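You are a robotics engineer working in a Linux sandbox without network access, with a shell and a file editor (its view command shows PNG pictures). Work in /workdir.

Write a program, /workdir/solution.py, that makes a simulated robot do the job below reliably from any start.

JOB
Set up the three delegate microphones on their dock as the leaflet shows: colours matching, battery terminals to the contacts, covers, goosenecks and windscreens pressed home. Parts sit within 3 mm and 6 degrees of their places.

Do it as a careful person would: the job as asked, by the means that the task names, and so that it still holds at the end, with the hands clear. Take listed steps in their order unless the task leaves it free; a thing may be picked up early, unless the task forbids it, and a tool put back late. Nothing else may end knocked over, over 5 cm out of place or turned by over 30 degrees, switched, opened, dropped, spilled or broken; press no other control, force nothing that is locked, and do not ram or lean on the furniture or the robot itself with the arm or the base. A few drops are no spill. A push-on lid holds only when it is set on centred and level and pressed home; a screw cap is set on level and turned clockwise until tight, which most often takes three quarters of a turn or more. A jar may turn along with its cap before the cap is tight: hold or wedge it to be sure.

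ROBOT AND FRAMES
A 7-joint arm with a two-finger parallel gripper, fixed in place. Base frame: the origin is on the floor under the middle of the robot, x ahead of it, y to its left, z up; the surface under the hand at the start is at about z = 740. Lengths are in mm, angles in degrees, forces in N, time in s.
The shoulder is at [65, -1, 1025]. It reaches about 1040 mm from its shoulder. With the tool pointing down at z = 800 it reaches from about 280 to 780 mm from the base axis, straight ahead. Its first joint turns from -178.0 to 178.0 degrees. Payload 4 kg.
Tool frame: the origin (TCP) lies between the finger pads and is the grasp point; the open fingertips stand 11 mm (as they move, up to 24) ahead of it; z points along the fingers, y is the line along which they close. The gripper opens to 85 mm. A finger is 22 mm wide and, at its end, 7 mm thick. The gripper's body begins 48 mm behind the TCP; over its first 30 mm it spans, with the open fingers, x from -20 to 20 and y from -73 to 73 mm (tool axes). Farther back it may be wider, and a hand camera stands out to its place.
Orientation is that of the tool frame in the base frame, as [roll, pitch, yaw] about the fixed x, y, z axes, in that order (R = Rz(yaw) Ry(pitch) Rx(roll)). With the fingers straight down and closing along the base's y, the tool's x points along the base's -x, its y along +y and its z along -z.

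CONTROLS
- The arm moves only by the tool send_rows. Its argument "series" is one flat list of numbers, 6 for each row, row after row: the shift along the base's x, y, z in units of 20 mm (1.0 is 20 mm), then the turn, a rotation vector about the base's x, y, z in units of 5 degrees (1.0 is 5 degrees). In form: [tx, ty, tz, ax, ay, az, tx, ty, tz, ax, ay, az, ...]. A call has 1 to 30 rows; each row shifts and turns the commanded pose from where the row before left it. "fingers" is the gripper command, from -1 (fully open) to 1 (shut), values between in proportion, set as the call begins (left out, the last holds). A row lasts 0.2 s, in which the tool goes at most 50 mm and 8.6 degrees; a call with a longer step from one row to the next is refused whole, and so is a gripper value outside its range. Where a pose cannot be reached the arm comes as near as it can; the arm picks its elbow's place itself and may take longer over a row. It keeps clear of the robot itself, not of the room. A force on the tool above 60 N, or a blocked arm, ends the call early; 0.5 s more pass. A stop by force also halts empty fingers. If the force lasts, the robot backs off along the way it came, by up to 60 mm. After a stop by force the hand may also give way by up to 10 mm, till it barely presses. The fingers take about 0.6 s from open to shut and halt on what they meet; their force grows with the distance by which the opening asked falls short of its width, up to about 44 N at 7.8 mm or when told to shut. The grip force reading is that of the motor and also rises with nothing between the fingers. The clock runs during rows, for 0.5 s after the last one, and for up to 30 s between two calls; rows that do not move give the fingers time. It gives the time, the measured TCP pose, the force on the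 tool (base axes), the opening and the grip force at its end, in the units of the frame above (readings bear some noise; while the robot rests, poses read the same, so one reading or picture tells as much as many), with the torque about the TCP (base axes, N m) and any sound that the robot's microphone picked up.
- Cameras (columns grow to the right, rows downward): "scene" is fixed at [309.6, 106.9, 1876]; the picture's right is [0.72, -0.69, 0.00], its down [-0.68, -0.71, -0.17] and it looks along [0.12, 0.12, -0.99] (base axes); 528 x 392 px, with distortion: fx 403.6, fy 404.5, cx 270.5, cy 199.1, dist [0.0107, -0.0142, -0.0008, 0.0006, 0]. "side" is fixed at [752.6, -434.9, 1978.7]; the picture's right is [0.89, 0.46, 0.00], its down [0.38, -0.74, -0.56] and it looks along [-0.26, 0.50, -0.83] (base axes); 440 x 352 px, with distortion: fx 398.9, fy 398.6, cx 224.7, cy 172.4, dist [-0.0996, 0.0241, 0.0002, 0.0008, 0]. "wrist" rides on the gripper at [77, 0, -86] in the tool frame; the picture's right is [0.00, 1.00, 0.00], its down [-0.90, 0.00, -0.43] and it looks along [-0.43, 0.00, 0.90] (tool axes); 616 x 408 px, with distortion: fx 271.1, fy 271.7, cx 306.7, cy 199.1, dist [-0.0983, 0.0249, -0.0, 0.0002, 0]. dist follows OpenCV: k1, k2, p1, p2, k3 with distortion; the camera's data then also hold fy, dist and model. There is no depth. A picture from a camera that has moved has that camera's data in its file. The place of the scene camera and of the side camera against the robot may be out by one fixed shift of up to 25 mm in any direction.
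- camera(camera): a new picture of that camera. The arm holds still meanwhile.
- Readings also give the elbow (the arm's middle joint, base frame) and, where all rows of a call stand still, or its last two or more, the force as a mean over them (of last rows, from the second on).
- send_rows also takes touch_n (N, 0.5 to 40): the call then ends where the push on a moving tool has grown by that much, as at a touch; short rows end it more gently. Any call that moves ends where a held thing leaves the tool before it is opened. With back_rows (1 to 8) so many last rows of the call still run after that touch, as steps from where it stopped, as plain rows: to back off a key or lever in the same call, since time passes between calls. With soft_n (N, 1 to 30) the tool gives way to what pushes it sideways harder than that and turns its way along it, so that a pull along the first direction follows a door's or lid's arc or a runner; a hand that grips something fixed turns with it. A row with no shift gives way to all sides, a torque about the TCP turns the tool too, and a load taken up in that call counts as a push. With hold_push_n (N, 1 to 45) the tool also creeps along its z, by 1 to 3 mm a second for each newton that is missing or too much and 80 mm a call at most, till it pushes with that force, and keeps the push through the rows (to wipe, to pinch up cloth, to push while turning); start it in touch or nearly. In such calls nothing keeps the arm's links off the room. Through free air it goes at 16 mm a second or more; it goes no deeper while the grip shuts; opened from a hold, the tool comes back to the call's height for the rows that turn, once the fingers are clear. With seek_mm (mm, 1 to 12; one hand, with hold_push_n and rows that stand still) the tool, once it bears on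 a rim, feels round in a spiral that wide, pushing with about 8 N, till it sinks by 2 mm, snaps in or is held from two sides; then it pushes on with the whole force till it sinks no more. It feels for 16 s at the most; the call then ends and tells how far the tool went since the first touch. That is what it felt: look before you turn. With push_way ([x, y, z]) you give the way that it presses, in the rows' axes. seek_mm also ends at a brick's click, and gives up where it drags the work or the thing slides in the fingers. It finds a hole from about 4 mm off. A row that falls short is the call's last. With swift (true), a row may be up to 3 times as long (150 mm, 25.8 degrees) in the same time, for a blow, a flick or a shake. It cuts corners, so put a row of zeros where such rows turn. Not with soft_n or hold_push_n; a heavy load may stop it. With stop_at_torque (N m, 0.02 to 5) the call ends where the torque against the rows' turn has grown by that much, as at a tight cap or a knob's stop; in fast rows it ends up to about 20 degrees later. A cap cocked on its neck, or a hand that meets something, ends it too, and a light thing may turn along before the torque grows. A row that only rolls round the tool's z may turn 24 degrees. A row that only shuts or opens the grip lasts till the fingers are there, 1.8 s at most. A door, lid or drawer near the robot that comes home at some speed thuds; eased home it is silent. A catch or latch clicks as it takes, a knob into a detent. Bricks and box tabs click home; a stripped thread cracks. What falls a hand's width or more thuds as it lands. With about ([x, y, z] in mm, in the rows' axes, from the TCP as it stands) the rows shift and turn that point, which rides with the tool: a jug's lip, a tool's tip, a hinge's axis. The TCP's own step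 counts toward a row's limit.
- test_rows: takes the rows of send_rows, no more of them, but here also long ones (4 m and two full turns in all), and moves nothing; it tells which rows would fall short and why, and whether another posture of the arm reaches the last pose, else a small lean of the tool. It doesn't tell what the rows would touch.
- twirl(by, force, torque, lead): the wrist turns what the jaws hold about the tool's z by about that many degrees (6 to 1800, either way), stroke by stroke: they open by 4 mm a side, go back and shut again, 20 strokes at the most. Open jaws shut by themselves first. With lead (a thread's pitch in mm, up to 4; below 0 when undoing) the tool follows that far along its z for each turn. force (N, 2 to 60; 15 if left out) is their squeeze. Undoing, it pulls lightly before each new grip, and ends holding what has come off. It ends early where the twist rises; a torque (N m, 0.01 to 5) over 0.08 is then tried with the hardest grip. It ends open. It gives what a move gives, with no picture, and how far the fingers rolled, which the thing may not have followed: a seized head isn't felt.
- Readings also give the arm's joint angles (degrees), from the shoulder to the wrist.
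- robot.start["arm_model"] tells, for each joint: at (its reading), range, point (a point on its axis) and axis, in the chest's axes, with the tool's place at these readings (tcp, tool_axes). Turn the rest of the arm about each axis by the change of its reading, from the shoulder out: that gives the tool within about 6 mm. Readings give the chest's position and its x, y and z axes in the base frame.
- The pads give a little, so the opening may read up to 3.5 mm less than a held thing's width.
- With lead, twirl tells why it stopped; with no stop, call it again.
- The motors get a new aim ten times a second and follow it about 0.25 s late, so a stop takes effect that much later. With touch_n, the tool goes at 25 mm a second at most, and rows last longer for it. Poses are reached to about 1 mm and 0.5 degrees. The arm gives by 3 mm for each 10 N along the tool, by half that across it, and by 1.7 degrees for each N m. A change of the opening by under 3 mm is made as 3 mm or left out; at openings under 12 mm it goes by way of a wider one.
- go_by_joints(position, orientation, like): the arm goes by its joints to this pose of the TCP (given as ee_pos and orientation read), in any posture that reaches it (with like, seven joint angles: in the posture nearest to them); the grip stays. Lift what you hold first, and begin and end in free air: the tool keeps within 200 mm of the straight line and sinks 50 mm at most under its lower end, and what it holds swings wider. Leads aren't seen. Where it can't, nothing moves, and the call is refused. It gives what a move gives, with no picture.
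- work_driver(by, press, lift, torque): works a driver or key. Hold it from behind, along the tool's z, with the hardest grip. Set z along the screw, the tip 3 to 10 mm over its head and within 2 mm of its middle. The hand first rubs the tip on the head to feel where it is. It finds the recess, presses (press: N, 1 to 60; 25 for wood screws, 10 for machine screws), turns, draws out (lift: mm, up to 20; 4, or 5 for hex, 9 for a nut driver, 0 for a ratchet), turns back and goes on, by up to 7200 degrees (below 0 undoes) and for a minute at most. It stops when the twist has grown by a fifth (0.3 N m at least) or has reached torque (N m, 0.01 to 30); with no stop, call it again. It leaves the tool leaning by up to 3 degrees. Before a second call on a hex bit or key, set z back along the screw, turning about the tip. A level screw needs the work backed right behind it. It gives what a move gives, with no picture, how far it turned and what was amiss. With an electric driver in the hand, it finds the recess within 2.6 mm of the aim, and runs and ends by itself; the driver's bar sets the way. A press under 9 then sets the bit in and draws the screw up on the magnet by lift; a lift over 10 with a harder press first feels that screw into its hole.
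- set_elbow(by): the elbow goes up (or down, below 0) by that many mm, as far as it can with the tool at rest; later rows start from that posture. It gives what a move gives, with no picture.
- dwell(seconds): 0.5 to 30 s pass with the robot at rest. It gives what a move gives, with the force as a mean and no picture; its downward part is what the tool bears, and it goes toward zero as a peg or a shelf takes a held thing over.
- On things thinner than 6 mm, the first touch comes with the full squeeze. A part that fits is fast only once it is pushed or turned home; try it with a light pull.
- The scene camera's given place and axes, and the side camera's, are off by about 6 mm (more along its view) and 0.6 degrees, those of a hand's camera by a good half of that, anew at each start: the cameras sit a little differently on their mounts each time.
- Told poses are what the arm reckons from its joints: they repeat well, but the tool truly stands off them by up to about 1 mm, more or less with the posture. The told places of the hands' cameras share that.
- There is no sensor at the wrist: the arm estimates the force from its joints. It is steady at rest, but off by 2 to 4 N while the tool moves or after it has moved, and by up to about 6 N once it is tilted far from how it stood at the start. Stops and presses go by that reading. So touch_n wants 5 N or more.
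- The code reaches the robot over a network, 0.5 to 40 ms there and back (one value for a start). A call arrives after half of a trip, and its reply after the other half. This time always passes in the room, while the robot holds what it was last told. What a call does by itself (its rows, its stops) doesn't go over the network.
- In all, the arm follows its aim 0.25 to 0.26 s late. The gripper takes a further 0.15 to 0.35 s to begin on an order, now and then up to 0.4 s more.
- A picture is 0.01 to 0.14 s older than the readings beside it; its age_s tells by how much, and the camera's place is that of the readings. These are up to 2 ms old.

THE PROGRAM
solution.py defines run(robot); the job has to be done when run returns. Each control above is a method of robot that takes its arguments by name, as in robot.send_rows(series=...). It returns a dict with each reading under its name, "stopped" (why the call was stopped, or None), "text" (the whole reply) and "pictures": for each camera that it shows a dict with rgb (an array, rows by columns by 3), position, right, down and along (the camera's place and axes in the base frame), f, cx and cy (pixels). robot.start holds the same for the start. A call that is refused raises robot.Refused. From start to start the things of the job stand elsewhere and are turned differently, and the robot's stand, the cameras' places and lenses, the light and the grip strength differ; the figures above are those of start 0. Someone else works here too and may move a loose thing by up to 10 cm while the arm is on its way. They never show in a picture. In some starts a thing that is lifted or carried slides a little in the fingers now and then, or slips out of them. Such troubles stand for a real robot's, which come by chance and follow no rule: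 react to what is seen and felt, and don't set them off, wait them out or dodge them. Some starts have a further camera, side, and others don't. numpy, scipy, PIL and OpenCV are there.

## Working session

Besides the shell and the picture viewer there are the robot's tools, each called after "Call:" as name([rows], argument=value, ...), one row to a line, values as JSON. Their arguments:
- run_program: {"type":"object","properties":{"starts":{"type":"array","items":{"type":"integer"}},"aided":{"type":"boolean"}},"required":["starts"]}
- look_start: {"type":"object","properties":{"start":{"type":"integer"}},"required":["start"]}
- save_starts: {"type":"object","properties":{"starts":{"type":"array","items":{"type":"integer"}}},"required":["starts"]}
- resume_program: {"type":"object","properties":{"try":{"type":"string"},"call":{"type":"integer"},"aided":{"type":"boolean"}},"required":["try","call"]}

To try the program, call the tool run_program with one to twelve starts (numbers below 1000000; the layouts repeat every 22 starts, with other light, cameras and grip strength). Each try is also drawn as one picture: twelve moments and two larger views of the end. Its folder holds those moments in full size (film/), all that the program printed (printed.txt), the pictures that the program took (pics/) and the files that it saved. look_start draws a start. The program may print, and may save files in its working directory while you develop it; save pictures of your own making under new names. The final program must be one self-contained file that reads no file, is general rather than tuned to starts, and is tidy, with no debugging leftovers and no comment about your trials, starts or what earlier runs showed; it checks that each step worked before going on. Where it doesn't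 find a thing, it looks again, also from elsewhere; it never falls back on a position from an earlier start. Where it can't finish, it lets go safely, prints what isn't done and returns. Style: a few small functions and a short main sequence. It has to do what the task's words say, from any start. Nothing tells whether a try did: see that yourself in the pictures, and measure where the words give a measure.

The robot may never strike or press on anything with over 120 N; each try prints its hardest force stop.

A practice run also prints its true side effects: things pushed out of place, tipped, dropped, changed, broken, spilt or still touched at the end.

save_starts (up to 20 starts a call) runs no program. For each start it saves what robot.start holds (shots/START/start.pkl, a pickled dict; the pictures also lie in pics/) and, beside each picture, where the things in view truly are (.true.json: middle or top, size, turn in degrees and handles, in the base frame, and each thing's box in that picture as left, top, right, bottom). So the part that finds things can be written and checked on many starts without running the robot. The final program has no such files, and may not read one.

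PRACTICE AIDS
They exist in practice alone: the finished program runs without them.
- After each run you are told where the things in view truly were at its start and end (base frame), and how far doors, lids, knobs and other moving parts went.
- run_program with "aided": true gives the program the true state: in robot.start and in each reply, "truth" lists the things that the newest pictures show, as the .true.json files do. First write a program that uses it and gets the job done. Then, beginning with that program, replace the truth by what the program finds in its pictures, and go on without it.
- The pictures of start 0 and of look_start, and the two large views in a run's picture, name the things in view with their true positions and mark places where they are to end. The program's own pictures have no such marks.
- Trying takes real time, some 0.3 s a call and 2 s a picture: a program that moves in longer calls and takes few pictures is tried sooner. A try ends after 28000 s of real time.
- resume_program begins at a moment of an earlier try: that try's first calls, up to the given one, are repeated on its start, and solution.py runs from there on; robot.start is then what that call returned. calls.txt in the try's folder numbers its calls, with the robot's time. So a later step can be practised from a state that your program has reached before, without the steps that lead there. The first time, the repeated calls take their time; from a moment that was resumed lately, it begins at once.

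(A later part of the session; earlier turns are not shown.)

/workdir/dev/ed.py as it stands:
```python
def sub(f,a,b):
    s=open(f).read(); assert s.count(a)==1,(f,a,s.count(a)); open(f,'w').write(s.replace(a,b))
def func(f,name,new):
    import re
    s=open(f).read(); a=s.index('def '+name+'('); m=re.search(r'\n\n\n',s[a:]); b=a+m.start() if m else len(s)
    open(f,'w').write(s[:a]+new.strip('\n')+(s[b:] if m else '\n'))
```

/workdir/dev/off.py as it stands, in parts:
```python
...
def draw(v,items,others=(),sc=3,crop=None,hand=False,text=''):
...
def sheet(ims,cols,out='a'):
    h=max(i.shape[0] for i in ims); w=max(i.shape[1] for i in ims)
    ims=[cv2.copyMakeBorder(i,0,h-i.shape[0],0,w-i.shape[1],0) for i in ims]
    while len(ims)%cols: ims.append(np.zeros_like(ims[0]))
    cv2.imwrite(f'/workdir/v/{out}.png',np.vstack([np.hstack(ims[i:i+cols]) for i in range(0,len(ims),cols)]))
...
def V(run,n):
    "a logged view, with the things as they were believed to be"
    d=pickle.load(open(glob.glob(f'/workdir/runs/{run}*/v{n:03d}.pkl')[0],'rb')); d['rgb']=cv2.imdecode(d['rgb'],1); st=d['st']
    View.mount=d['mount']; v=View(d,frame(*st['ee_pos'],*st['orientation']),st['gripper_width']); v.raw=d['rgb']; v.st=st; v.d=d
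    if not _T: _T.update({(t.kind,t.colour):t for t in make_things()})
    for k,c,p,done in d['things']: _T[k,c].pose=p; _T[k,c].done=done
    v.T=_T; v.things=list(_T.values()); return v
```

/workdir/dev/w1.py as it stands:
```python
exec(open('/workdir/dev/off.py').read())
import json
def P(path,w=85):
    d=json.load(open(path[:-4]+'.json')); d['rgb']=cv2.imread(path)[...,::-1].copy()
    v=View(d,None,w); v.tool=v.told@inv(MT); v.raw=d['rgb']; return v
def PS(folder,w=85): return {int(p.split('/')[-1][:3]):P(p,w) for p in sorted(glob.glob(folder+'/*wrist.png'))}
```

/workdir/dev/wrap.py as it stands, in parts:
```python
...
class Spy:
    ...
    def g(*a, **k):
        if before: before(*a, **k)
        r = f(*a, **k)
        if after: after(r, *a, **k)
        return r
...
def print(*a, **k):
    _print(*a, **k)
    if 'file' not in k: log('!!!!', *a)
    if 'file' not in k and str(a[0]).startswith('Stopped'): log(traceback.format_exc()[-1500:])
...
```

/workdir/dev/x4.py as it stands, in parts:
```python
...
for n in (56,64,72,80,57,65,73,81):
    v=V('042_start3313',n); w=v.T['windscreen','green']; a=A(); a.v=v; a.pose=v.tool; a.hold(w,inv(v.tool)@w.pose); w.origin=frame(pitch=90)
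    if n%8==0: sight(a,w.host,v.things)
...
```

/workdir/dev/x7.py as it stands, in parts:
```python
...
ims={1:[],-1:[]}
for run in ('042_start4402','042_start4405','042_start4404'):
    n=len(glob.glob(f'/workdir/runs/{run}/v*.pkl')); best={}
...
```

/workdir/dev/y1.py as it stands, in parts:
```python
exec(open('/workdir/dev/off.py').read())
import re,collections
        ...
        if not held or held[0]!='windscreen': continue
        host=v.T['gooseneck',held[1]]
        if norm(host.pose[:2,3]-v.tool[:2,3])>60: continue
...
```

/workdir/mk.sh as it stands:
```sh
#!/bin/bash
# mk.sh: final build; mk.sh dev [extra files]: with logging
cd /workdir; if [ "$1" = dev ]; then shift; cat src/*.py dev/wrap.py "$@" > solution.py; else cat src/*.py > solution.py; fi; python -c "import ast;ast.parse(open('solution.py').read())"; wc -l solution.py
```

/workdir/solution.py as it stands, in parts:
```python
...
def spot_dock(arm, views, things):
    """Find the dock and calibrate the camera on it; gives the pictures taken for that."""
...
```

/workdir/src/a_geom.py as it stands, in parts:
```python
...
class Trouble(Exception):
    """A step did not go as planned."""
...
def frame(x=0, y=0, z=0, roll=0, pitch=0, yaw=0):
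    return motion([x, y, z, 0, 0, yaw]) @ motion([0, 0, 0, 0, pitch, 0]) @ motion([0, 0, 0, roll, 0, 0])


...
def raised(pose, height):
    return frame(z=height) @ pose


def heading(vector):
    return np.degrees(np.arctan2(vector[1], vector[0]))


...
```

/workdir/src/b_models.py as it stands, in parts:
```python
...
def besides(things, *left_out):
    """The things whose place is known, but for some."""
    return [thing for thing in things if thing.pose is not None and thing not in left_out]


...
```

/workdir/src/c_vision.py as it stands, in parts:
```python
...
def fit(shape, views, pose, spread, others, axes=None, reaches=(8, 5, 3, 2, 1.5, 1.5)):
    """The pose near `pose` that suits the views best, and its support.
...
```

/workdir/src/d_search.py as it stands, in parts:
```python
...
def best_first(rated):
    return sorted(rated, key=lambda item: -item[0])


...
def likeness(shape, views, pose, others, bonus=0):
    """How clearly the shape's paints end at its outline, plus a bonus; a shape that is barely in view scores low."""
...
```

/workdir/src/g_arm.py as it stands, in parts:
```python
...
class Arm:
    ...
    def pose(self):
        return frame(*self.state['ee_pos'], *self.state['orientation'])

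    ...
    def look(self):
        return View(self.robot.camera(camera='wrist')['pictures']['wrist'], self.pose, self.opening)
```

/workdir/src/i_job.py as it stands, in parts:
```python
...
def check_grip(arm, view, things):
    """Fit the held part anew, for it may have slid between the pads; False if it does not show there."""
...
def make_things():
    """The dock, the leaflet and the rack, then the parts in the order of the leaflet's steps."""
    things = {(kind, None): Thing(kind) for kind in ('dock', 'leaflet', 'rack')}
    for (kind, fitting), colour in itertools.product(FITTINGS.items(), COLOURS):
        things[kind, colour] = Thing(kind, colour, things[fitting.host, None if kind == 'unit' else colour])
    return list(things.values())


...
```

```bash
cd /workdir && cat > dev/y2.py <<'EOF'
exec(open('/workdir/dev/off.py').read())
ims=[]
for run,n in (('042_start3313',84),('042_start4403',68),('042_start4405',55),('042_start4405',60),('043_start4410',50),('043_start4410',60)):
    v=V(run,n); held=v.d['held']; host=v.T['gooseneck',held[1]]; others=besides(v.things,host,host.host)
    up=frame(*host.pose[:3,3],yaw=heading(host.pose[:3,0])); y=v.tool[:3,1]
    F=[fit(host.shape,[v],frame(*d*y)@up,(.6,.6,.4,.05,.05,.1),others,reaches=(5,3,2,1.5,1.5)) for d in (0,-1.5,1.5,-3,3)]
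    p,s=max(F,key=lambda f:f[1])
    im=draw(v,[(host,p)],others,sc=3); im=im[:750,790:1070].copy(); cv2.putText(im,'%s %d %.2f'%(run[-4:],n,s),(4,14),0,.5,(0,0,255),2); ims.append(im)
sheet(ims,6)
EOF
OMP_NUM_THREADS=1 python dev/y2.py
```

```text
(no output)
```

View /workdir/v/a.png

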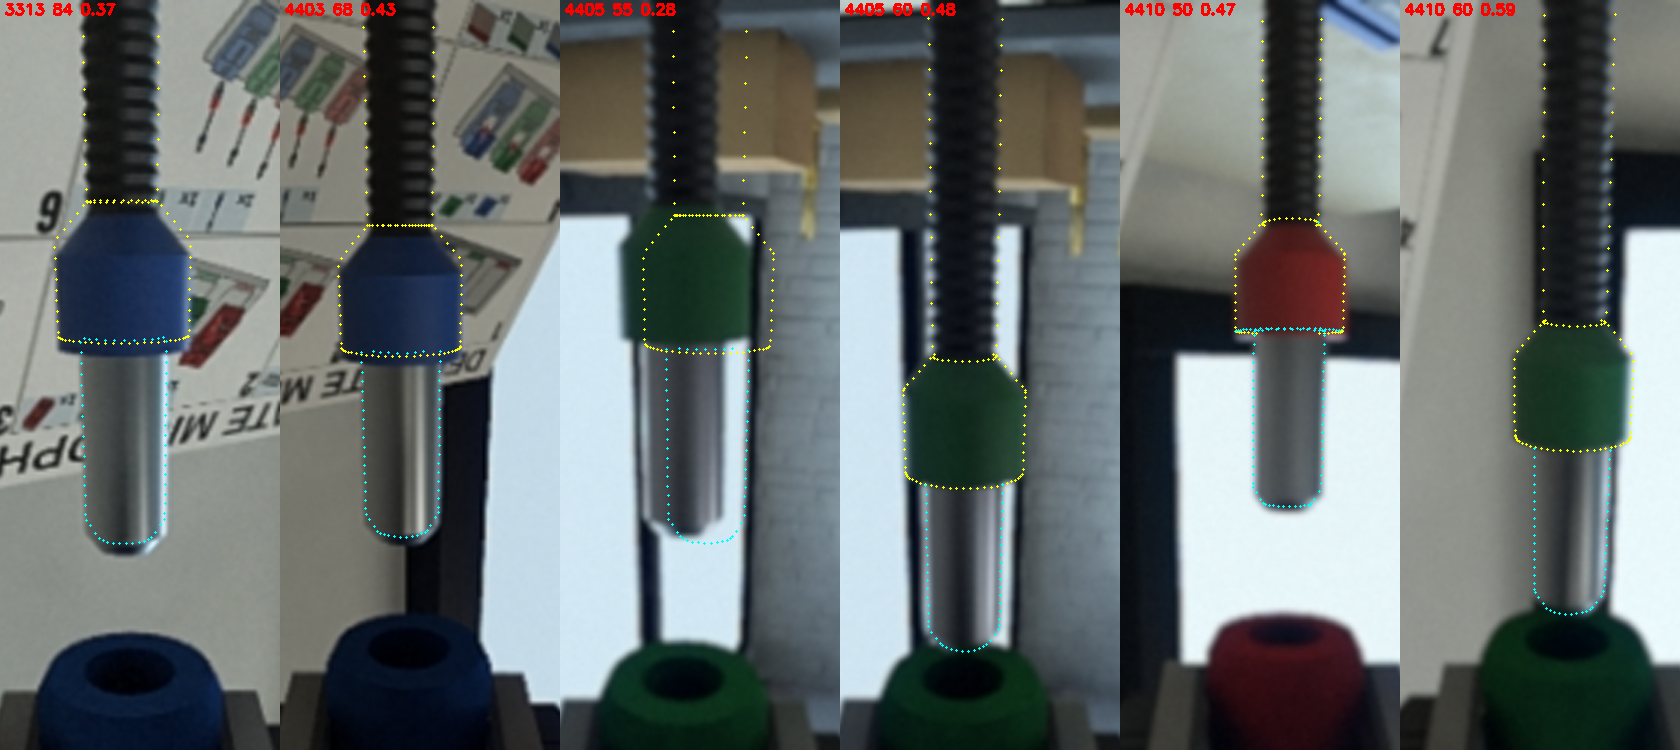

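```bash
cd /workdir && grep -n "def likeness" -A48 src/d_search.py; grep -n "def best_first" -A4 src/*.py
cat > dev/y3.py <<'EOF'
exec(open('/workdir/dev/off.py').read())
import re,collections
res=[];ims=[];t0=time.process_time()
for f in sorted(glob.glob('/workdir/runs/04[23]*/log.txt')):
    run=f.split('/')[-2]
    for m in re.finditer(r'LOOK v(\d+)\n(?:  GRIP (\w+) \((\w+)\) True.*\n)?  HOST (\w+)',open(f).read()):
        v=V(run,int(m[1])); held=v.d['held']
        if not held or held[0]!='windscreen': continue
        host=v.T['gooseneck',held[1]]
        if norm(host.pose[:2,3]-v.tool[:2,3])>60: continue
        others=besides(v.things,host,host.host)
        up=frame(*host.pose[:3,3],yaw=heading(host.pose[:3,0])); y=v.tool[:3,1]; z=v.tool[:3,2]
        G=[(d,h) for h in (0,-1.3,1.3) for d in (0,-1.5,1.5,-3,3)]
        F=[fit(host.shape,[v],frame(*d*y+[0,0,h])@up,(.6,.6,.4,.05,.05,.1),others,reaches=(5,3,2,1.5,1.5)) for d,h in G]
        e=np.array([[(p[:3,3]-up[:3,3])@a for a in (y,z,[0,0,1])] for p,s in F]); s=np.array([s for p,s in F]); l=np.array([likeness(host.shape,[v],p,others) for p,_ in F]); b=int(np.argmax(s+l)); b5=int(np.argmax((s+l)[:5]))
        res.append((*(e[b]-e[0]),s[0],s[b5],s[b],l[0],l[b]))
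        if abs(e[b]-e[0]).max()>.5 or s[b]<.55: print(run,m[1],held[1],m[4],'first',e[0],'%.2f %.2f'%(s[0],l[0]),'best5',e[b5],'%.2f %.2f'%(s[b5],l[b5]),'best',G[b],e[b],'%.2f %.2f'%(s[b],l[b]))
R=np.array(res); print(len(R),'sd',R.std(0),'mean',R.mean(0),'min',R.min(0),(time.process_time()-t0)/len(R))
EOF
OMP_NUM_THREADS=1 timeout 550 python dev/y3.py 2>&1 | tail -50
```

```text
49:def likeness(shape, views, pose, others, bonus=0):
50-    """How clearly the shape's paints end at its outline, plus a bonus; a shape that is barely in view scores low."""
51-    total, weight = 0, 0.3
52-    for view in views:
53-        sight = inv(view.camera) @ pose
54-        line = outline(shape, view, sight, others)
55-        share = min(1, len(line.points) / max(len(outline(shape, view, sight).points), 1)) ** 2
56-        margin = 1.3 + 0.5 * view.focal[0] / max(norm(sight[:3, 3]), 100)
57-        total, weight = total + share * (contrast(view, line, margin)[0] + bonus), weight + share
58-    return total / weight
59-
60-
61-Match = namedtuple('Match', 'score pose support')
62-
63-
64-def convincing(found):
65-    return found.score > 0.45 and found.support > 0.55
66-
67-
68-def is_buried(shape, pose, others):
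69-    """Whether a shape would lie within the table or another thing."""
70-    for other in others:
71-        planes = other.shape.bulk @ inv(other.pose)
72-        depth = -np.max(planes[planes[:, 2] > -0.5] @ np.r_[apply(pose, shape.centre), 1])
73-        if other.kind in ('dock', 'rack', 'leaflet', 'unit', 'battery') and depth > 0.3 * min(other.shape.half):
74-            return True
75-    return apply(pose, shape.corners)[:, 2].min() < TABLE - 5
76-
77-
78-def match(shape, views, guess, spread, others, reach=8):
79-    """Fit a shape near a guess and rate the result."""
80-    views = [view for view in views if view.contains(view.project(apply(guess, shape.centre)), -50)]
81-    pose, support = fit(shape, views, guess, spread, others, reaches=np.geomspace(reach + shape.mark_size / 20, 1.7, 6))
82-    score = 0 if is_buried(shape, pose, others) else support * likeness(shape, views, pose, others, 0.6)
83-    return Match(score, pose, support)
84-
85-
86-def search(thing, views, others, rest):
87-    """The matches of a thing that lies on the table in a given resting pose."""
88-    shape, tried, guesses = thing.shape, [], []
89-    height = apply(rest, shape.mark)[2]
90-    spots = [(*peak, view) for view in views for peak in peaks(stray_paint(thing, view, others))]
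91-    for _, pixel, view in best_first(spots):
92-        place = view.on_level(pixel, height)[0]
93-        fresh = sum(norm(place - other) < shape.mark_size / 2 for other in tried) < 2
94-        if fresh and len(tried) < 60 and norm(place - view.camera[:3, 3]) < 800:
95-            tried.append(place)
96-            found = best_first((*slide(shape, view, pose), pose) for pose in headings(shape, rest, place))
97-            rival = next(f for f in found if norm(step_between(found[0][2], f[2])[3:]) > 100)
src/d_search.py:29:def best_first(rated):
src/d_search.py-30-    return sorted(rated, key=lambda item: -item[0])
src/d_search.py-31-
src/d_search.py-32-
src/d_search.py-33-def slide(shape, view, pose):
042_start3313 84 blue False first [-0.02 -0.21  0.23] 0.37 0.16 best5 [-0.02 -0.21  0.23] 0.37 0.16 best (0, 1.3) [-0.04 -0.21  1.59] 0.68 0.29
042_start3313 89 blue True first [-0.25 -0.22  0.14] 0.41 0.15 best5 [-0.25 -0.22  0.14] 0.41 0.15 best (-1.5, 1.3) [-0.35  0.08  1.6 ] 0.63 0.26
042_start4402 60 green True first [ 0.56  0.37 -0.31] 0.83 0.28 best5 [ 0.6   0.35 -0.32] 0.85 0.28 best (1.5, -1.3) [ 0.63 -0.28 -0.69] 0.87 0.28
042_start4403 68 blue True first [-0.59  0.14  0.02] 0.43 0.17 best5 [-0.59  0.14  0.02] 0.43 0.17 best (-1.5, 1.3) [-0.62  0.27  1.19] 0.74 0.27
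042_start4404 59 green True first [0.58 0.07 0.05] 0.63 0.26 best5 [0.58 0.07 0.05] 0.63 0.26 best (1.5, -1.3) [ 0.81 -1.21 -0.67] 0.74 0.23
042_start4405 51 red True first [ 1.    0.24 -0.05] 0.50 0.18 best5 [ 1.08  0.28 -0.05] 0.52 0.19 best (1.5, 0) [ 1.08  0.28 -0.05] 0.52 0.19
042_start4405 55 green False first [ 0.37 -0.02 -0.11] 0.26 0.07 best5 [ 1.14  0.15 -0.05] 0.27 0.10 best (1.5, -1.3) [ 1.03  0.18 -1.26] 0.64 0.21
042_start4405 60 green True first [ 0.45  0.4  -0.42] 0.48 0.20 best5 [ 0.45  0.4  -0.42] 0.48 0.20 best (0, 0) [ 0.45  0.4  -0.42] 0.48 0.20
043_start4410 50 red False first [ 1.22 -0.11  0.17] 0.40 0.36 best5 [1.34 0.01 0.16] 0.47 0.36 best (1.5, 1.3) [1.59 0.06 0.89] 0.61 0.37
043_start4410 59 green True first [0.35 0.01 0.64] 0.50 0.21 best5 [ 0.89 -0.08  0.65] 0.65 0.18 best (1.5, 0) [ 0.89 -0.08  0.65] 0.65 0.18
043_start4410 60 green False first [0.01 0.11 0.02] 0.41 0.17 best5 [ 0.59 -0.12 -0.01] 0.59 0.12 best (1.5, 0) [ 0.59 -0.12 -0.01] 0.59 0.12
043_start4412 60 green True first [-0.12  0.01  0.09] 0.87 0.26 best5 [-0.15  0.02  0.09] 0.88 0.26 best (0, 1.3) [-0.12  0.68  0.47] 0.91 0.27
043_start4420 72 blue True first [ 0.28 -0.02  0.38] 0.55 0.19 best5 [ 0.35 -0.03  0.39] 0.56 0.18 best (0, 1.3) [ 0.36 -0.04  1.29] 0.86 0.29
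043_start4421 55 green True first [-0.15  0.01 -0.59] 0.88 0.33 best5 [-0.09 -0.02 -0.58] 0.89 0.32 best (-1.5, -1.3) [-0.23  0.82 -0.98] 0.89 0.33
153 sd [0.1  0.2  0.25 0.12 0.12 0.1  0.06 0.05] mean [ 0.02 -0.01  0.02  0.73  0.74  0.75  0.28  0.29] min [-0.16 -1.28 -1.15  0.26  0.27  0.48  0.07  0.12] 0.7336668681633987
```

```bash
cd /workdir && grep -h "HEIGHT windscreen" runs/04[23]*/log.txt | awk '{print $NF}' | sort -n | tr '\n' ' '; echo; grep -h -B9 "HEIGHT windscreen" runs/043_start4420/log.txt | cut -c1-260 | tail -22; grep -n "def press" -A28 src/g_arm.py; grep -n "def feel_down" -A22 src/g_arm.py; grep -n "def raised" -A3 src/*.py
```

```text
-1.1 -0.6 -0.6 -0.5 -0.5 -0.5 -0.5 -0.5 -0.5 -0.5 -0.5 -0.4 -0.4 -0.4 -0.4 -0.4 -0.3 -0.3 -0.3 -0.3 -0.3 -0.3 -0.2 -0.2 -0.2 -0.2 -0.2 -0.1 -0.1 -0.1 -0.1 -0.1 -0.1 -0.1 -0.1 -0.1 -0.1 -0.0 -0.0 -0.0 -0.0 -0.0 -0.0 -0.0 -0.0 -0.0 0.0 0.0 0.1 0.1 0.1 0.1 0.1 0.1 0.2 0.2 0.2 0.2 0.2 0.2 0.3 0.3 0.3 0.3 0.3 0.3 0.3 0.3 0.5 0.7 0.8 0.8 
--
  #357 send n1 d[0.0, 0.0, 0.0] {'fingers': 0.17647058823529416} t621.2 p[578.6, 384.2, 942.1][128.9, 90.0, -155.0] F[3.5, -1.1, 0.5] w34.8/0.1 q[10, 59, -1, 104, -113, 82, -16]  
  #358 send n5 d[-6.0, -24.3, 40.0] {} t622.7 p[572.4, 359.8, 982.0][166.3, 90.0, -117.1] F[2.3, -0.8, -0.7] w34.8/0.1 q[7, 53, 0, 107, -110, 82, -19]  
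  #359 send n1 d[0.0, 0.0, 0.0] {'fingers': 1.0} t623.9 p[572.4, 359.9, 982.3][-148.4, 90.0, -71.9] F[2.4, -0.7, -0.7] w0.0/32.9 q[7, 53, 0, 107, -110, 83, -19]  
  #360 send n30 d[-83.4, 12.3, 21.9] {} t630.4 p[489.3, 372.1, 1004.1][175.6, 18.4, -28.1] F[0.4, -1.2, -1.7] w0.0/33.1 q[39, 49, 18, 43, -26, 104, -56]  
  #361 send n6 d[93.1, 25.2, 3.1] {} t632.1 p[581.9, 397.8, 1007.9][-179.8, 0.1, -30.1] F[-1.6, -0.4, 0.3] w0.0/32.8 q[42, 55, 23, 26, -19, 100, -62]  
  #362 send n25 d[0.0, 0.0, -36.0] {'touch_n': 8} t637.6 p[581.7, 398.1, 976.8][-179.6, 0.0, -30.1] F[-0.8, -1.3, 6.8] w0.0/30.7 q[43, 54, 23, 34, -18, 93, -61]  snap
  #363 send n4 d[0.0, 0.0, 0.0] {} t638.9 p[581.6, 398.2, 976.8][-179.6, 0.0, -30.1] F[-0.9, -1.2, 6.8] w0.0/30.8 q[43, 54, 23, 34, -18, 93, -61]  
  PRESSED True
  #364 send n4 d[0.0, 0.0, 45.0] {} t640.2 p[581.3, 397.6, 1017.2][-179.7, 0.1, -30.1] F[0.5, -2.1, 1.2] w0.0/32.8 q[41, 56, 22, 24, -19, 102, -63]  
  HEIGHT windscreen (green) -0.5
--
  #421 send n1 d[0.0, 0.0, 0.0] {'fingers': 0.17647058823529416} t786.8 p[651.7, 319.7, 941.9][-162.7, 90.0, -66.4] F[3.1, -0.7, -0.6] w34.8/0.1 q[-7, 73, -19, 62, -72, 83, -48]  
  #422 send n5 d[2.7, -24.8, 40.0] {} t788.3 p[654.0, 294.7, 982.4][-91.5, 90.0, 5.1] F[1.2, -0.8, -1.4] w34.8/0.0 q[-9, 69, -19, 62, -71, 86, -51]  
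  #423 send n1 d[0.0, 0.0, 0.0] {'fingers': 1.0} t789.5 p[654.0, 294.8, 982.0][-36.8, 89.5, 59.4] F[1.0, -0.5, -1.1] w0.0/32.3 q[-10, 70, -19, 62, -71, 86, -51]  
  #424 send n30 d[-3.9, 37.5, 27.4] {} t796.1 p[650.1, 333.0, 1010.1][-179.5, -25.1, 14.8] F[0.1, -0.7, 2.0] w0.0/33.3 q[34, 36, 2, 68, 7, 52, -20]  
  #425 send n2 d[0.0, 0.0, 0.0] {} t797.1 p[650.1, 332.7, 1010.0][-179.5, -25.1, 14.7] F[0.0, -0.6, 2.1] w0.0/32.2 q[34, 36, 2, 68, 7, 52, -20]  
  #426 send n25 d[0.0, 0.0, -36.0] {'touch_n': 8} t802.6 p[651.1, 332.5, 978.9][-179.8, -25.4, 14.8] F[-0.4, -2.6, 9.2] w0.0/31.4 q[34, 37, 3, 72, 8, 47, -21]  snap
  #427 send n4 d[0.0, 0.0, 0.0] {} t803.9 p[651.1, 332.7, 978.9][-179.8, -25.5, 14.8] F[-0.2, -2.3, 9.1] w0.0/30.6 q[34, 37, 3, 72, 8, 47, -21]  
  PRESSED True
  #428 send n4 d[0.0, 0.0, 45.0] {} t805.2 p[650.7, 332.8, 1020.1][-179.8, -25.2, 14.8] F[2.5, -0.4, 1.7] w0.0/33.0 q[34, 35, 2, 67, 7, 54, -20]  
  HEIGHT windscreen (blue) -0.5
106:    def press(self):
107-        """Push down harder and harder till a snap is heard, then ease off."""
108-        aim = self.pose[2, 3]
109-        for _ in range(24):
110-            if self.snapped or self.state['force'][2] > 49:
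111-                break
112-            aim -= 1.8
113-            if not self.send([[0, 0, -0.9, 0, 0, 0]] * 2):
114-                aim = self.pose[2, 3]
115-                break
116-        self.send([[0, 0, max(0, self.pose[2, 3] - aim - 1) / 4, 0, 0, 0]] * 4)
117-        return self.snapped
118-
119-    def grip(self, opening):
120-        self.send([np.zeros(6)], fingers=float(np.clip(1 - 2 * opening / 85, -1, 1)))
121-
122-    def grip_lightly(self, opening):
123-        """Close on foam; the fingers stop a little off at times, and then they try again."""
124-        for _ in range(4):
125-            self.grip(opening)
126-            if abs(self.opening - opening) < 0.7:
127-                return
128-            self.grip(opening + 8)
129-        self.grip(opening)
130-
131-    def release(self, play):
132-        """Open the fingers a little and draw them back."""
133-        self.held = None
134-        self.grip(self.opening + play)
96:    def feel_down(self, depth):
97-        """Go down gently; True if that ended in a touch."""
98-        return not self.follow([raised(self.pose, -depth)], stride=1.5 if depth < 40 else 4, touch_n=8)
99-
100-    def seek(self):
101-        """Feel round on a rim for the opening; gives how far the hand sank."""
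102-        height = self.pose[2, 3]
103-        self.send([np.zeros(6)] * 2, hold_push_n=9, seek_mm=5, push_way=[0, 0, -1])
104-        return height - self.pose[2, 3]
105-
106-    def press(self):
107-        """Push down harder and harder till a snap is heard, then ease off."""
108-        aim = self.pose[2, 3]
109-        for _ in range(24):
110-            if self.snapped or self.state['force'][2] > 49:
111-                break
112-            aim -= 1.8
113-            if not self.send([[0, 0, -0.9, 0, 0, 0]] * 2):
114-                aim = self.pose[2, 3]
115-                break
116-        self.send([[0, 0, max(0, self.pose[2, 3] - aim - 1) / 4, 0, 0, 0]] * 4)
117-        return self.snapped
118-
src/a_geom.py:63:def raised(pose, height):
src/a_geom.py-64-    return frame(z=height) @ pose
src/a_geom.py-65-
src/a_geom.py-66-
```

```bash
cd /workdir && cp -r src keep/src_044 && python - <<'EOF'
exec(open('dev/ed.py').read())
new='''def fit_gooseneck(gooseneck, view, others):
    """Fit a gooseneck that stands upright; one picture hardly tells how far off it is.

    It is so slender that a fit has to begin close by, so several beginnings are tried.
    """
    shape, rated = gooseneck.shape, []
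    upright = frame(*gooseneck.pose[:3, 3], yaw=heading(gooseneck.pose[:3, 0]))
    for side, height in itertools.product((0, -1.5, 1.5, -3, 3), (0, -1.3, 1.3)):
        guess = frame(*side * view.tool[:3, 1]) @ raised(upright, height)
        pose, support = fit(shape, [view], guess, (0.6, 0.6, 0.4, 0.05, 0.05, 0.1), others, reaches=CLOSE_REACHES)
        rated.append((support + likeness(shape, [view], pose, others) - 0.1 * bool(side or height), pose, support))
    return best_first(rated)[0][1:]


def sight(arm, host, things):
    """Fit the held part and its host in one picture, so that the camera's errors cancel; False if the host is gone."""
    view, others = arm.look(), besides(things, host, host.host)
    if not check_grip(arm, view, things):
        raise Trouble('it does not show in the fingers')
    if host.kind == 'gooseneck':
        pose, support = fit_gooseneck(host, view, others)
    else:
        pose, support = fit(host.shape, [view], host.pose, (2, 2, 0.7, 0.2, 0.2, 1), others, reaches=CLOSE_REACHES)
    if support > 0.42:
        host.pose = pose
    return support > 0.42
'''
import inspect
print(open('dev/ed.py').read())
open('/tmp/new_sight.txt','w').write(new)
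EOF
sed -n 1,32p src/a_geom.py; grep -n "def besides" -A8 src/*.py; grep -n "def look" -A10 src/g_arm.py
```

```text
def sub(f,a,b):
    s=open(f).read(); assert s.count(a)==1,(f,a,s.count(a)); open(f,'w').write(s.replace(a,b))
def func(f,name,new):
    import re
    s=open(f).read(); a=s.index('def '+name+'('); m=re.search(r'\n\n\n',s[a:]); b=a+m.start() if m else len(s)
    open(f,'w').write(s[:a]+new.strip('\n')+(s[b:] if m else '\n'))

"""Sets up three delegate microphones on their dock, guided by the wrist camera.

Every part has a model made of painted convex pieces. The models are fitted to the edges in the
pictures, on the table as well as in the hand, and they also serve to plan grasps and paths.
Lengths are in mm, angles in degrees, forces in N; poses are 4 x 4 matrices in the base frame.
"""
import copy
import itertools
from collections import namedtuple
from contextlib import suppress

import cv2
import numpy as np
from numpy.linalg import inv, norm
from scipy.optimize import least_squares
from scipy.spatial import ConvexHull
from scipy.spatial.transform import Rotation

TABLE = 740.0
COLOURS = ('red', 'green', 'blue')


class Trouble(Exception):
    """A step did not go as planned."""


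class OutOfReach(Trouble):
    """The arm can't get to a place."""


# ---------------------------------------------------------------- poses

src/b_models.py:170:def besides(things, *left_out):
src/b_models.py-171-    """The things whose place is known, but for some."""
src/b_models.py-172-    return [thing for thing in things if thing.pose is not None and thing not in left_out]
src/b_models.py-173-
src/b_models.py-174-
src/b_models.py-175-def around(part, things):
src/b_models.py-176-    """The things that may hide a part; a battery shows even when it has sunk into a unit."""
src/b_models.py-177-    return [thing for thing in besides(things, part)
src/b_models.py-178-            if not thing.lost and (part.kind, thing.kind) != ('battery', 'unit')]
138:    def look(self):
139-        return View(self.robot.camera(camera='wrist')['pictures']['wrist'], self.pose, self.opening)
```

```bash
cd /workdir && python - <<'EOF'
exec(open('dev/ed.py').read())
new='''def fit_gooseneck(gooseneck, view, others):
    """Fit a gooseneck that stands upright; one picture hardly tells how far off it is.

    It is so slender that a fit has to begin close by, so several beginnings are tried.
    """
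    shape, spread, rated = gooseneck.shape, (0.6, 0.6, 0.4, 0.05, 0.05, 0.1), []
    upright = frame(*gooseneck.pose[:3, 3], yaw=heading(gooseneck.pose[:3, 0]))
    for side, height in itertools.product((0, -1.5, 1.5, -3, 3), (0, -1.3, 1.3)):
        guess = frame(*side * view.tool[:3, 1]) @ raised(upright, height)
        pose, support = fit(shape, [view], guess, spread, others, reaches=(5, 3, 2, 1.5, 1.5))
        rated.append((support + likeness(shape, [view], pose, others) - 0.1 * bool(side or height), pose, support))
    return best_first(rated)[0][1:]


def sight(arm, host, things):
    """Fit the held part and its host in one picture, so that the camera's errors cancel; False if the host is gone."""
    view, others = arm.look(), besides(things, host, host.host)
    if not check_grip(arm, view, things):
        raise Trouble('it does not show in the fingers')
    if host.kind == 'gooseneck':
        pose, support = fit_gooseneck(host, view, others)
    else:
        pose, support = fit(host.shape, [view], host.pose, (2, 2, 0.7, 0.2, 0.2, 1), others, None, (5, 3, 2, 1.5, 1.5))
    if support > 0.42:
        host.pose = pose
    return support > 0.42
'''
func('src/i_job.py','sight',new)
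EOF
./mk.sh; awk 'length>120' solution.py | wc -l
cat > dev/y4.py <<'EOF'
exec(open('/workdir/dev/w1.py').read())
ps=sorted(glob.glob('/workdir/runs/044_start5503/pics/*wrist.png')); w=[P(p) for p in ps[1:10]]
things=make_things(); look_at=lambda *a: w[6:]; spot_dock(None,w[:6],things)
vs=PS('/workdir/runs/044_start5503/pics',24); g=[t for t in things if str(t)=='gooseneck (green)'][0]; ims=[]
for k in (373,386,435,483,531):
    v=vs[k]; g.pose=frame(516,-78,774.5); p,s=fit_gooseneck(g,v,[]); print(k,(p[:3,3]-g.pose[:3,3])@v.tool[:3,:3],s)
    ims.append(draw(v,[(g,p)],sc=3)[:750,760:1120].copy())
# an empty place must not pass for a gooseneck
for k in (373,386,435,483,531):
    v=vs[k]; out=[]
    for d in (-40,-25,-15,-9,9,15,25,40):
        g.pose=frame(*d*v.tool[:3,1])@frame(516,-78,774.5); out.append(fit_gooseneck(g,v,[])[1])
    print(k,np.array(out))
sheet(ims,5)
EOF
OMP_NUM_THREADS=1 python dev/y4.py
```

```text
1711 solution.py
0
373 [ 0.58  1.65 -0.05] 0.8218390804597702
386 [ 0.61  1.43 -0.25] 0.8888888888888888
435 [0.68 1.26 0.02] 0.8246753246753247
483 [0.96 1.95 0.  ] 0.868421052631579
531 [0.37 0.94 0.17] 0.8311688311688312
373 [0.37 0.4  0.39 0.38 0.37 0.28 0.24 0.  ]
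386 [0.23 0.21 0.3  0.21 0.22 0.02 0.01 0.06]
435 [0.27 0.25 0.37 0.36 0.21 0.01 0.   0.04]
483 [0.23 0.11 0.34 0.24 0.23 0.17 0.   0.02]
531 [0.35 0.22 0.36 0.34 0.22 0.03 0.02 0.03]
```

View /workdir/v/a.png

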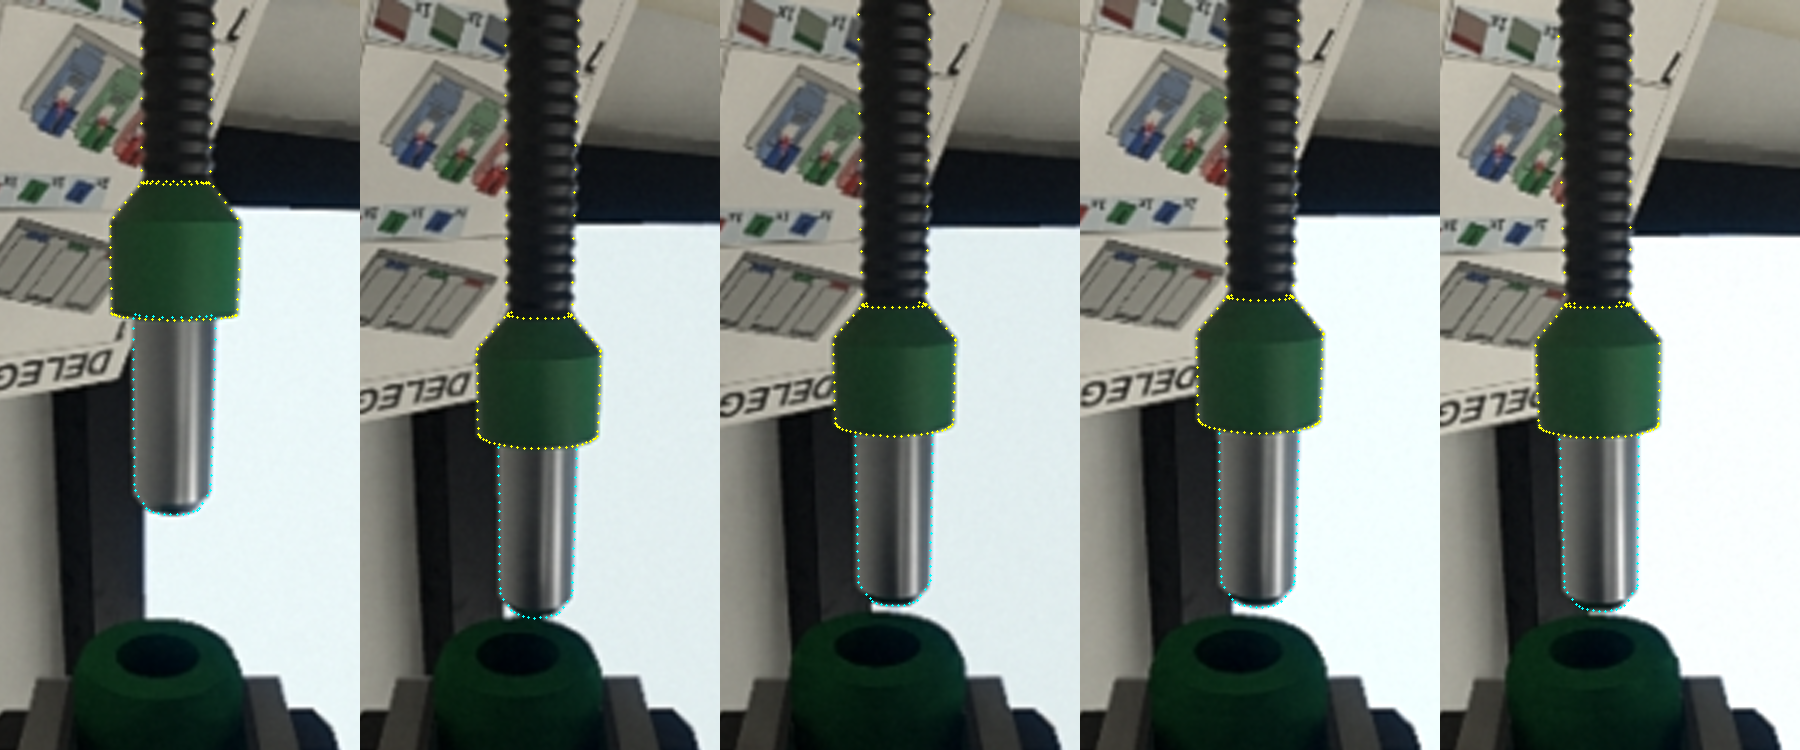

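```bash
cd /workdir && python - <<'EOF'
exec(open('dev/ed.py').read())
func('src/i_job.py','fit_gooseneck','''def fit_gooseneck(gooseneck, view, others):
    """Fit a gooseneck that stands upright; gives its pose and whether it shows there.

    One picture hardly tells how far off it is, and it is so slender that the fit has to begin at several places.
    """
    shape, spread, rated = gooseneck.shape, (0.6, 0.6, 0.4, 0.05, 0.05, 0.1), []
    upright = frame(*gooseneck.pose[:3, 3], yaw=heading(gooseneck.pose[:3, 0]))
    for side, height in itertools.product((0, -1.5, 1.5, -3, 3), (0, -1.3, 1.3)):
        guess = frame(*side * view.tool[:3, 1]) @ raised(upright, height)
        pose, support = fit(shape, [view], guess, spread, others, reaches=(5, 3, 2, 1.5, 1.5))
        rated.append((support + likeness(shape, [view], pose, others) - 0.1 * bool(side or height), pose))
    score, pose = best_first(rated)[0]
    return pose, score
''')
EOF
cat > dev/y5.py <<'EOF'
exec(open('/workdir/dev/off.py').read())
import re
T=[];F=[];k=0
for f in sorted(glob.glob('/workdir/runs/04[23]*/log.txt')):
    run=f.split('/')[-2]
    for m in re.finditer(r'LOOK v(\d+)\n(?:  GRIP (\w+) \((\w+)\) True.*\n)?  HOST (\w+)',open(f).read()):
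        v=V(run,int(m[1])); held=v.d['held']
        if not held or held[0]!='windscreen': continue
        host=v.T['gooseneck',held[1]]
        if norm(host.pose[:2,3]-v.tool[:2,3])>60: continue
        others=besides(v.things,host,host.host); p0=host.pose
        T.append(fit_gooseneck(host,v,others)[1]); k+=1
        d=(-40,-25,-15,-9,9,15,25,40)[k%8]; host.pose=frame(*d*v.tool[:3,1])@p0; F.append((fit_gooseneck(host,v,others)[1],d))
print('true',np.sort(T)[:12]); print('false',np.array(sorted(F)[-12:]).T)
EOF
OMP_NUM_THREADS=1 timeout 570 python dev/y5.py
```

```text
true [0.61 0.68 0.68 0.73 0.74 0.75 0.78 0.79 0.79 0.8  0.81 0.82]
false [[  0.34   0.35   0.35   0.35   0.35   0.36   0.37   0.38   0.42   0.44   0.45   0.46]
 [  9.    15.   -15.    25.    15.     9.     9.   -15.   -15.     9.    -9.     9.  ]]
```

```bash
cd /workdir && python - <<'EOF'
exec(open('dev/ed.py').read())
sub('src/i_job.py','''    score, pose = best_first(rated)[0]
    return pose, score
''','''    score, pose = best_first(rated)[0]
    return pose, score > 0.54
''')
func('src/i_job.py','sight','''def sight(arm, host, things):
    """Fit the held part and its host in one picture, so that the camera's errors cancel; False if the host is gone."""
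    view, others, spread = arm.look(), besides(things, host, host.host), (2, 2, 0.7, 0.2, 0.2, 1)
    if not check_grip(arm, view, things):
        raise Trouble('it does not show in the fingers')
    if host.kind == 'gooseneck':
        pose, shows = fit_gooseneck(host, view, others)
    else:
        pose, support = fit(host.shape, [view], host.pose, spread, others, reaches=(5, 3, 2, 1.5, 1.5))
        shows = support > 0.42
    if shows:
        host.pose = pose
    return shows
''')
EOF
./mk.sh; awk 'length>120' solution.py | wc -l; diff keep/solution_044.py solution.py; OMP_NUM_THREADS=1 python dev/y4.py; cp solution.py keep/solution_045.py
```

```text
1713 solution.py
0
1455a1456,1470
> def fit_gooseneck(gooseneck, view, others):
>     """Fit a gooseneck that stands upright; gives its pose and whether it shows there.
> 
>     One picture hardly tells how far off it is, and it is so slender that the fit has to begin at several places.
>     """
>     shape, spread, rated = gooseneck.shape, (0.6, 0.6, 0.4, 0.05, 0.05, 0.1), []
>     upright = frame(*gooseneck.pose[:3, 3], yaw=heading(gooseneck.pose[:3, 0]))
>     for side, height in itertools.product((0, -1.5, 1.5, -3, 3), (0, -1.3, 1.3)):
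>         guess = frame(*side * view.tool[:3, 1]) @ raised(upright, height)
>         pose, support = fit(shape, [view], guess, spread, others, reaches=(5, 3, 2, 1.5, 1.5))
>         rated.append((support + likeness(shape, [view], pose, others) - 0.1 * bool(side or height), pose))
>     score, pose = best_first(rated)[0]
>     return pose, score > 0.54
> 
> 
1458c1473
<     view = arm.look()
---
>     view, others, spread = arm.look(), besides(things, host, host.host), (2, 2, 0.7, 0.2, 0.2, 1)
1461,1465c1476,1481
<     others, guess, spread = besides(things, host, host.host), host.pose, (2, 2, 0.7, 0.2, 0.2, 1)
<     if host.kind == 'gooseneck':  # it stands upright, and one picture hardly tells how far off it is
<         guess, spread = frame(*guess[:3, 3], yaw=heading(guess[:3, 0])), (0.6, 0.6, 0.4, 0.05, 0.05, 0.1)
<     pose, support = fit(host.shape, [view], guess, spread, others, reaches=(5, 3, 2, 1.5, 1.5))
<     if support > 0.42:
---
>     if host.kind == 'gooseneck':
>         pose, shows = fit_gooseneck(host, view, others)
>     else:
>         pose, support = fit(host.shape, [view], host.pose, spread, others, reaches=(5, 3, 2, 1.5, 1.5))
>         shows = support > 0.42
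>     if shows:
1467c1483
<     return support > 0.42
---
>     return shows
373 [ 0.58  1.65 -0.05] True
386 [ 0.61  1.43 -0.25] True
435 [0.68 1.26 0.02] True
483 [0.96 1.95 0.  ] True
531 [0.37 0.94 0.17] True
373 [False False False False False False False False]
386 [False False False False False False False False]
435 [False False False False False False False False]
483 [False False False False False False False False]
531 [False False False False False False False False]
```

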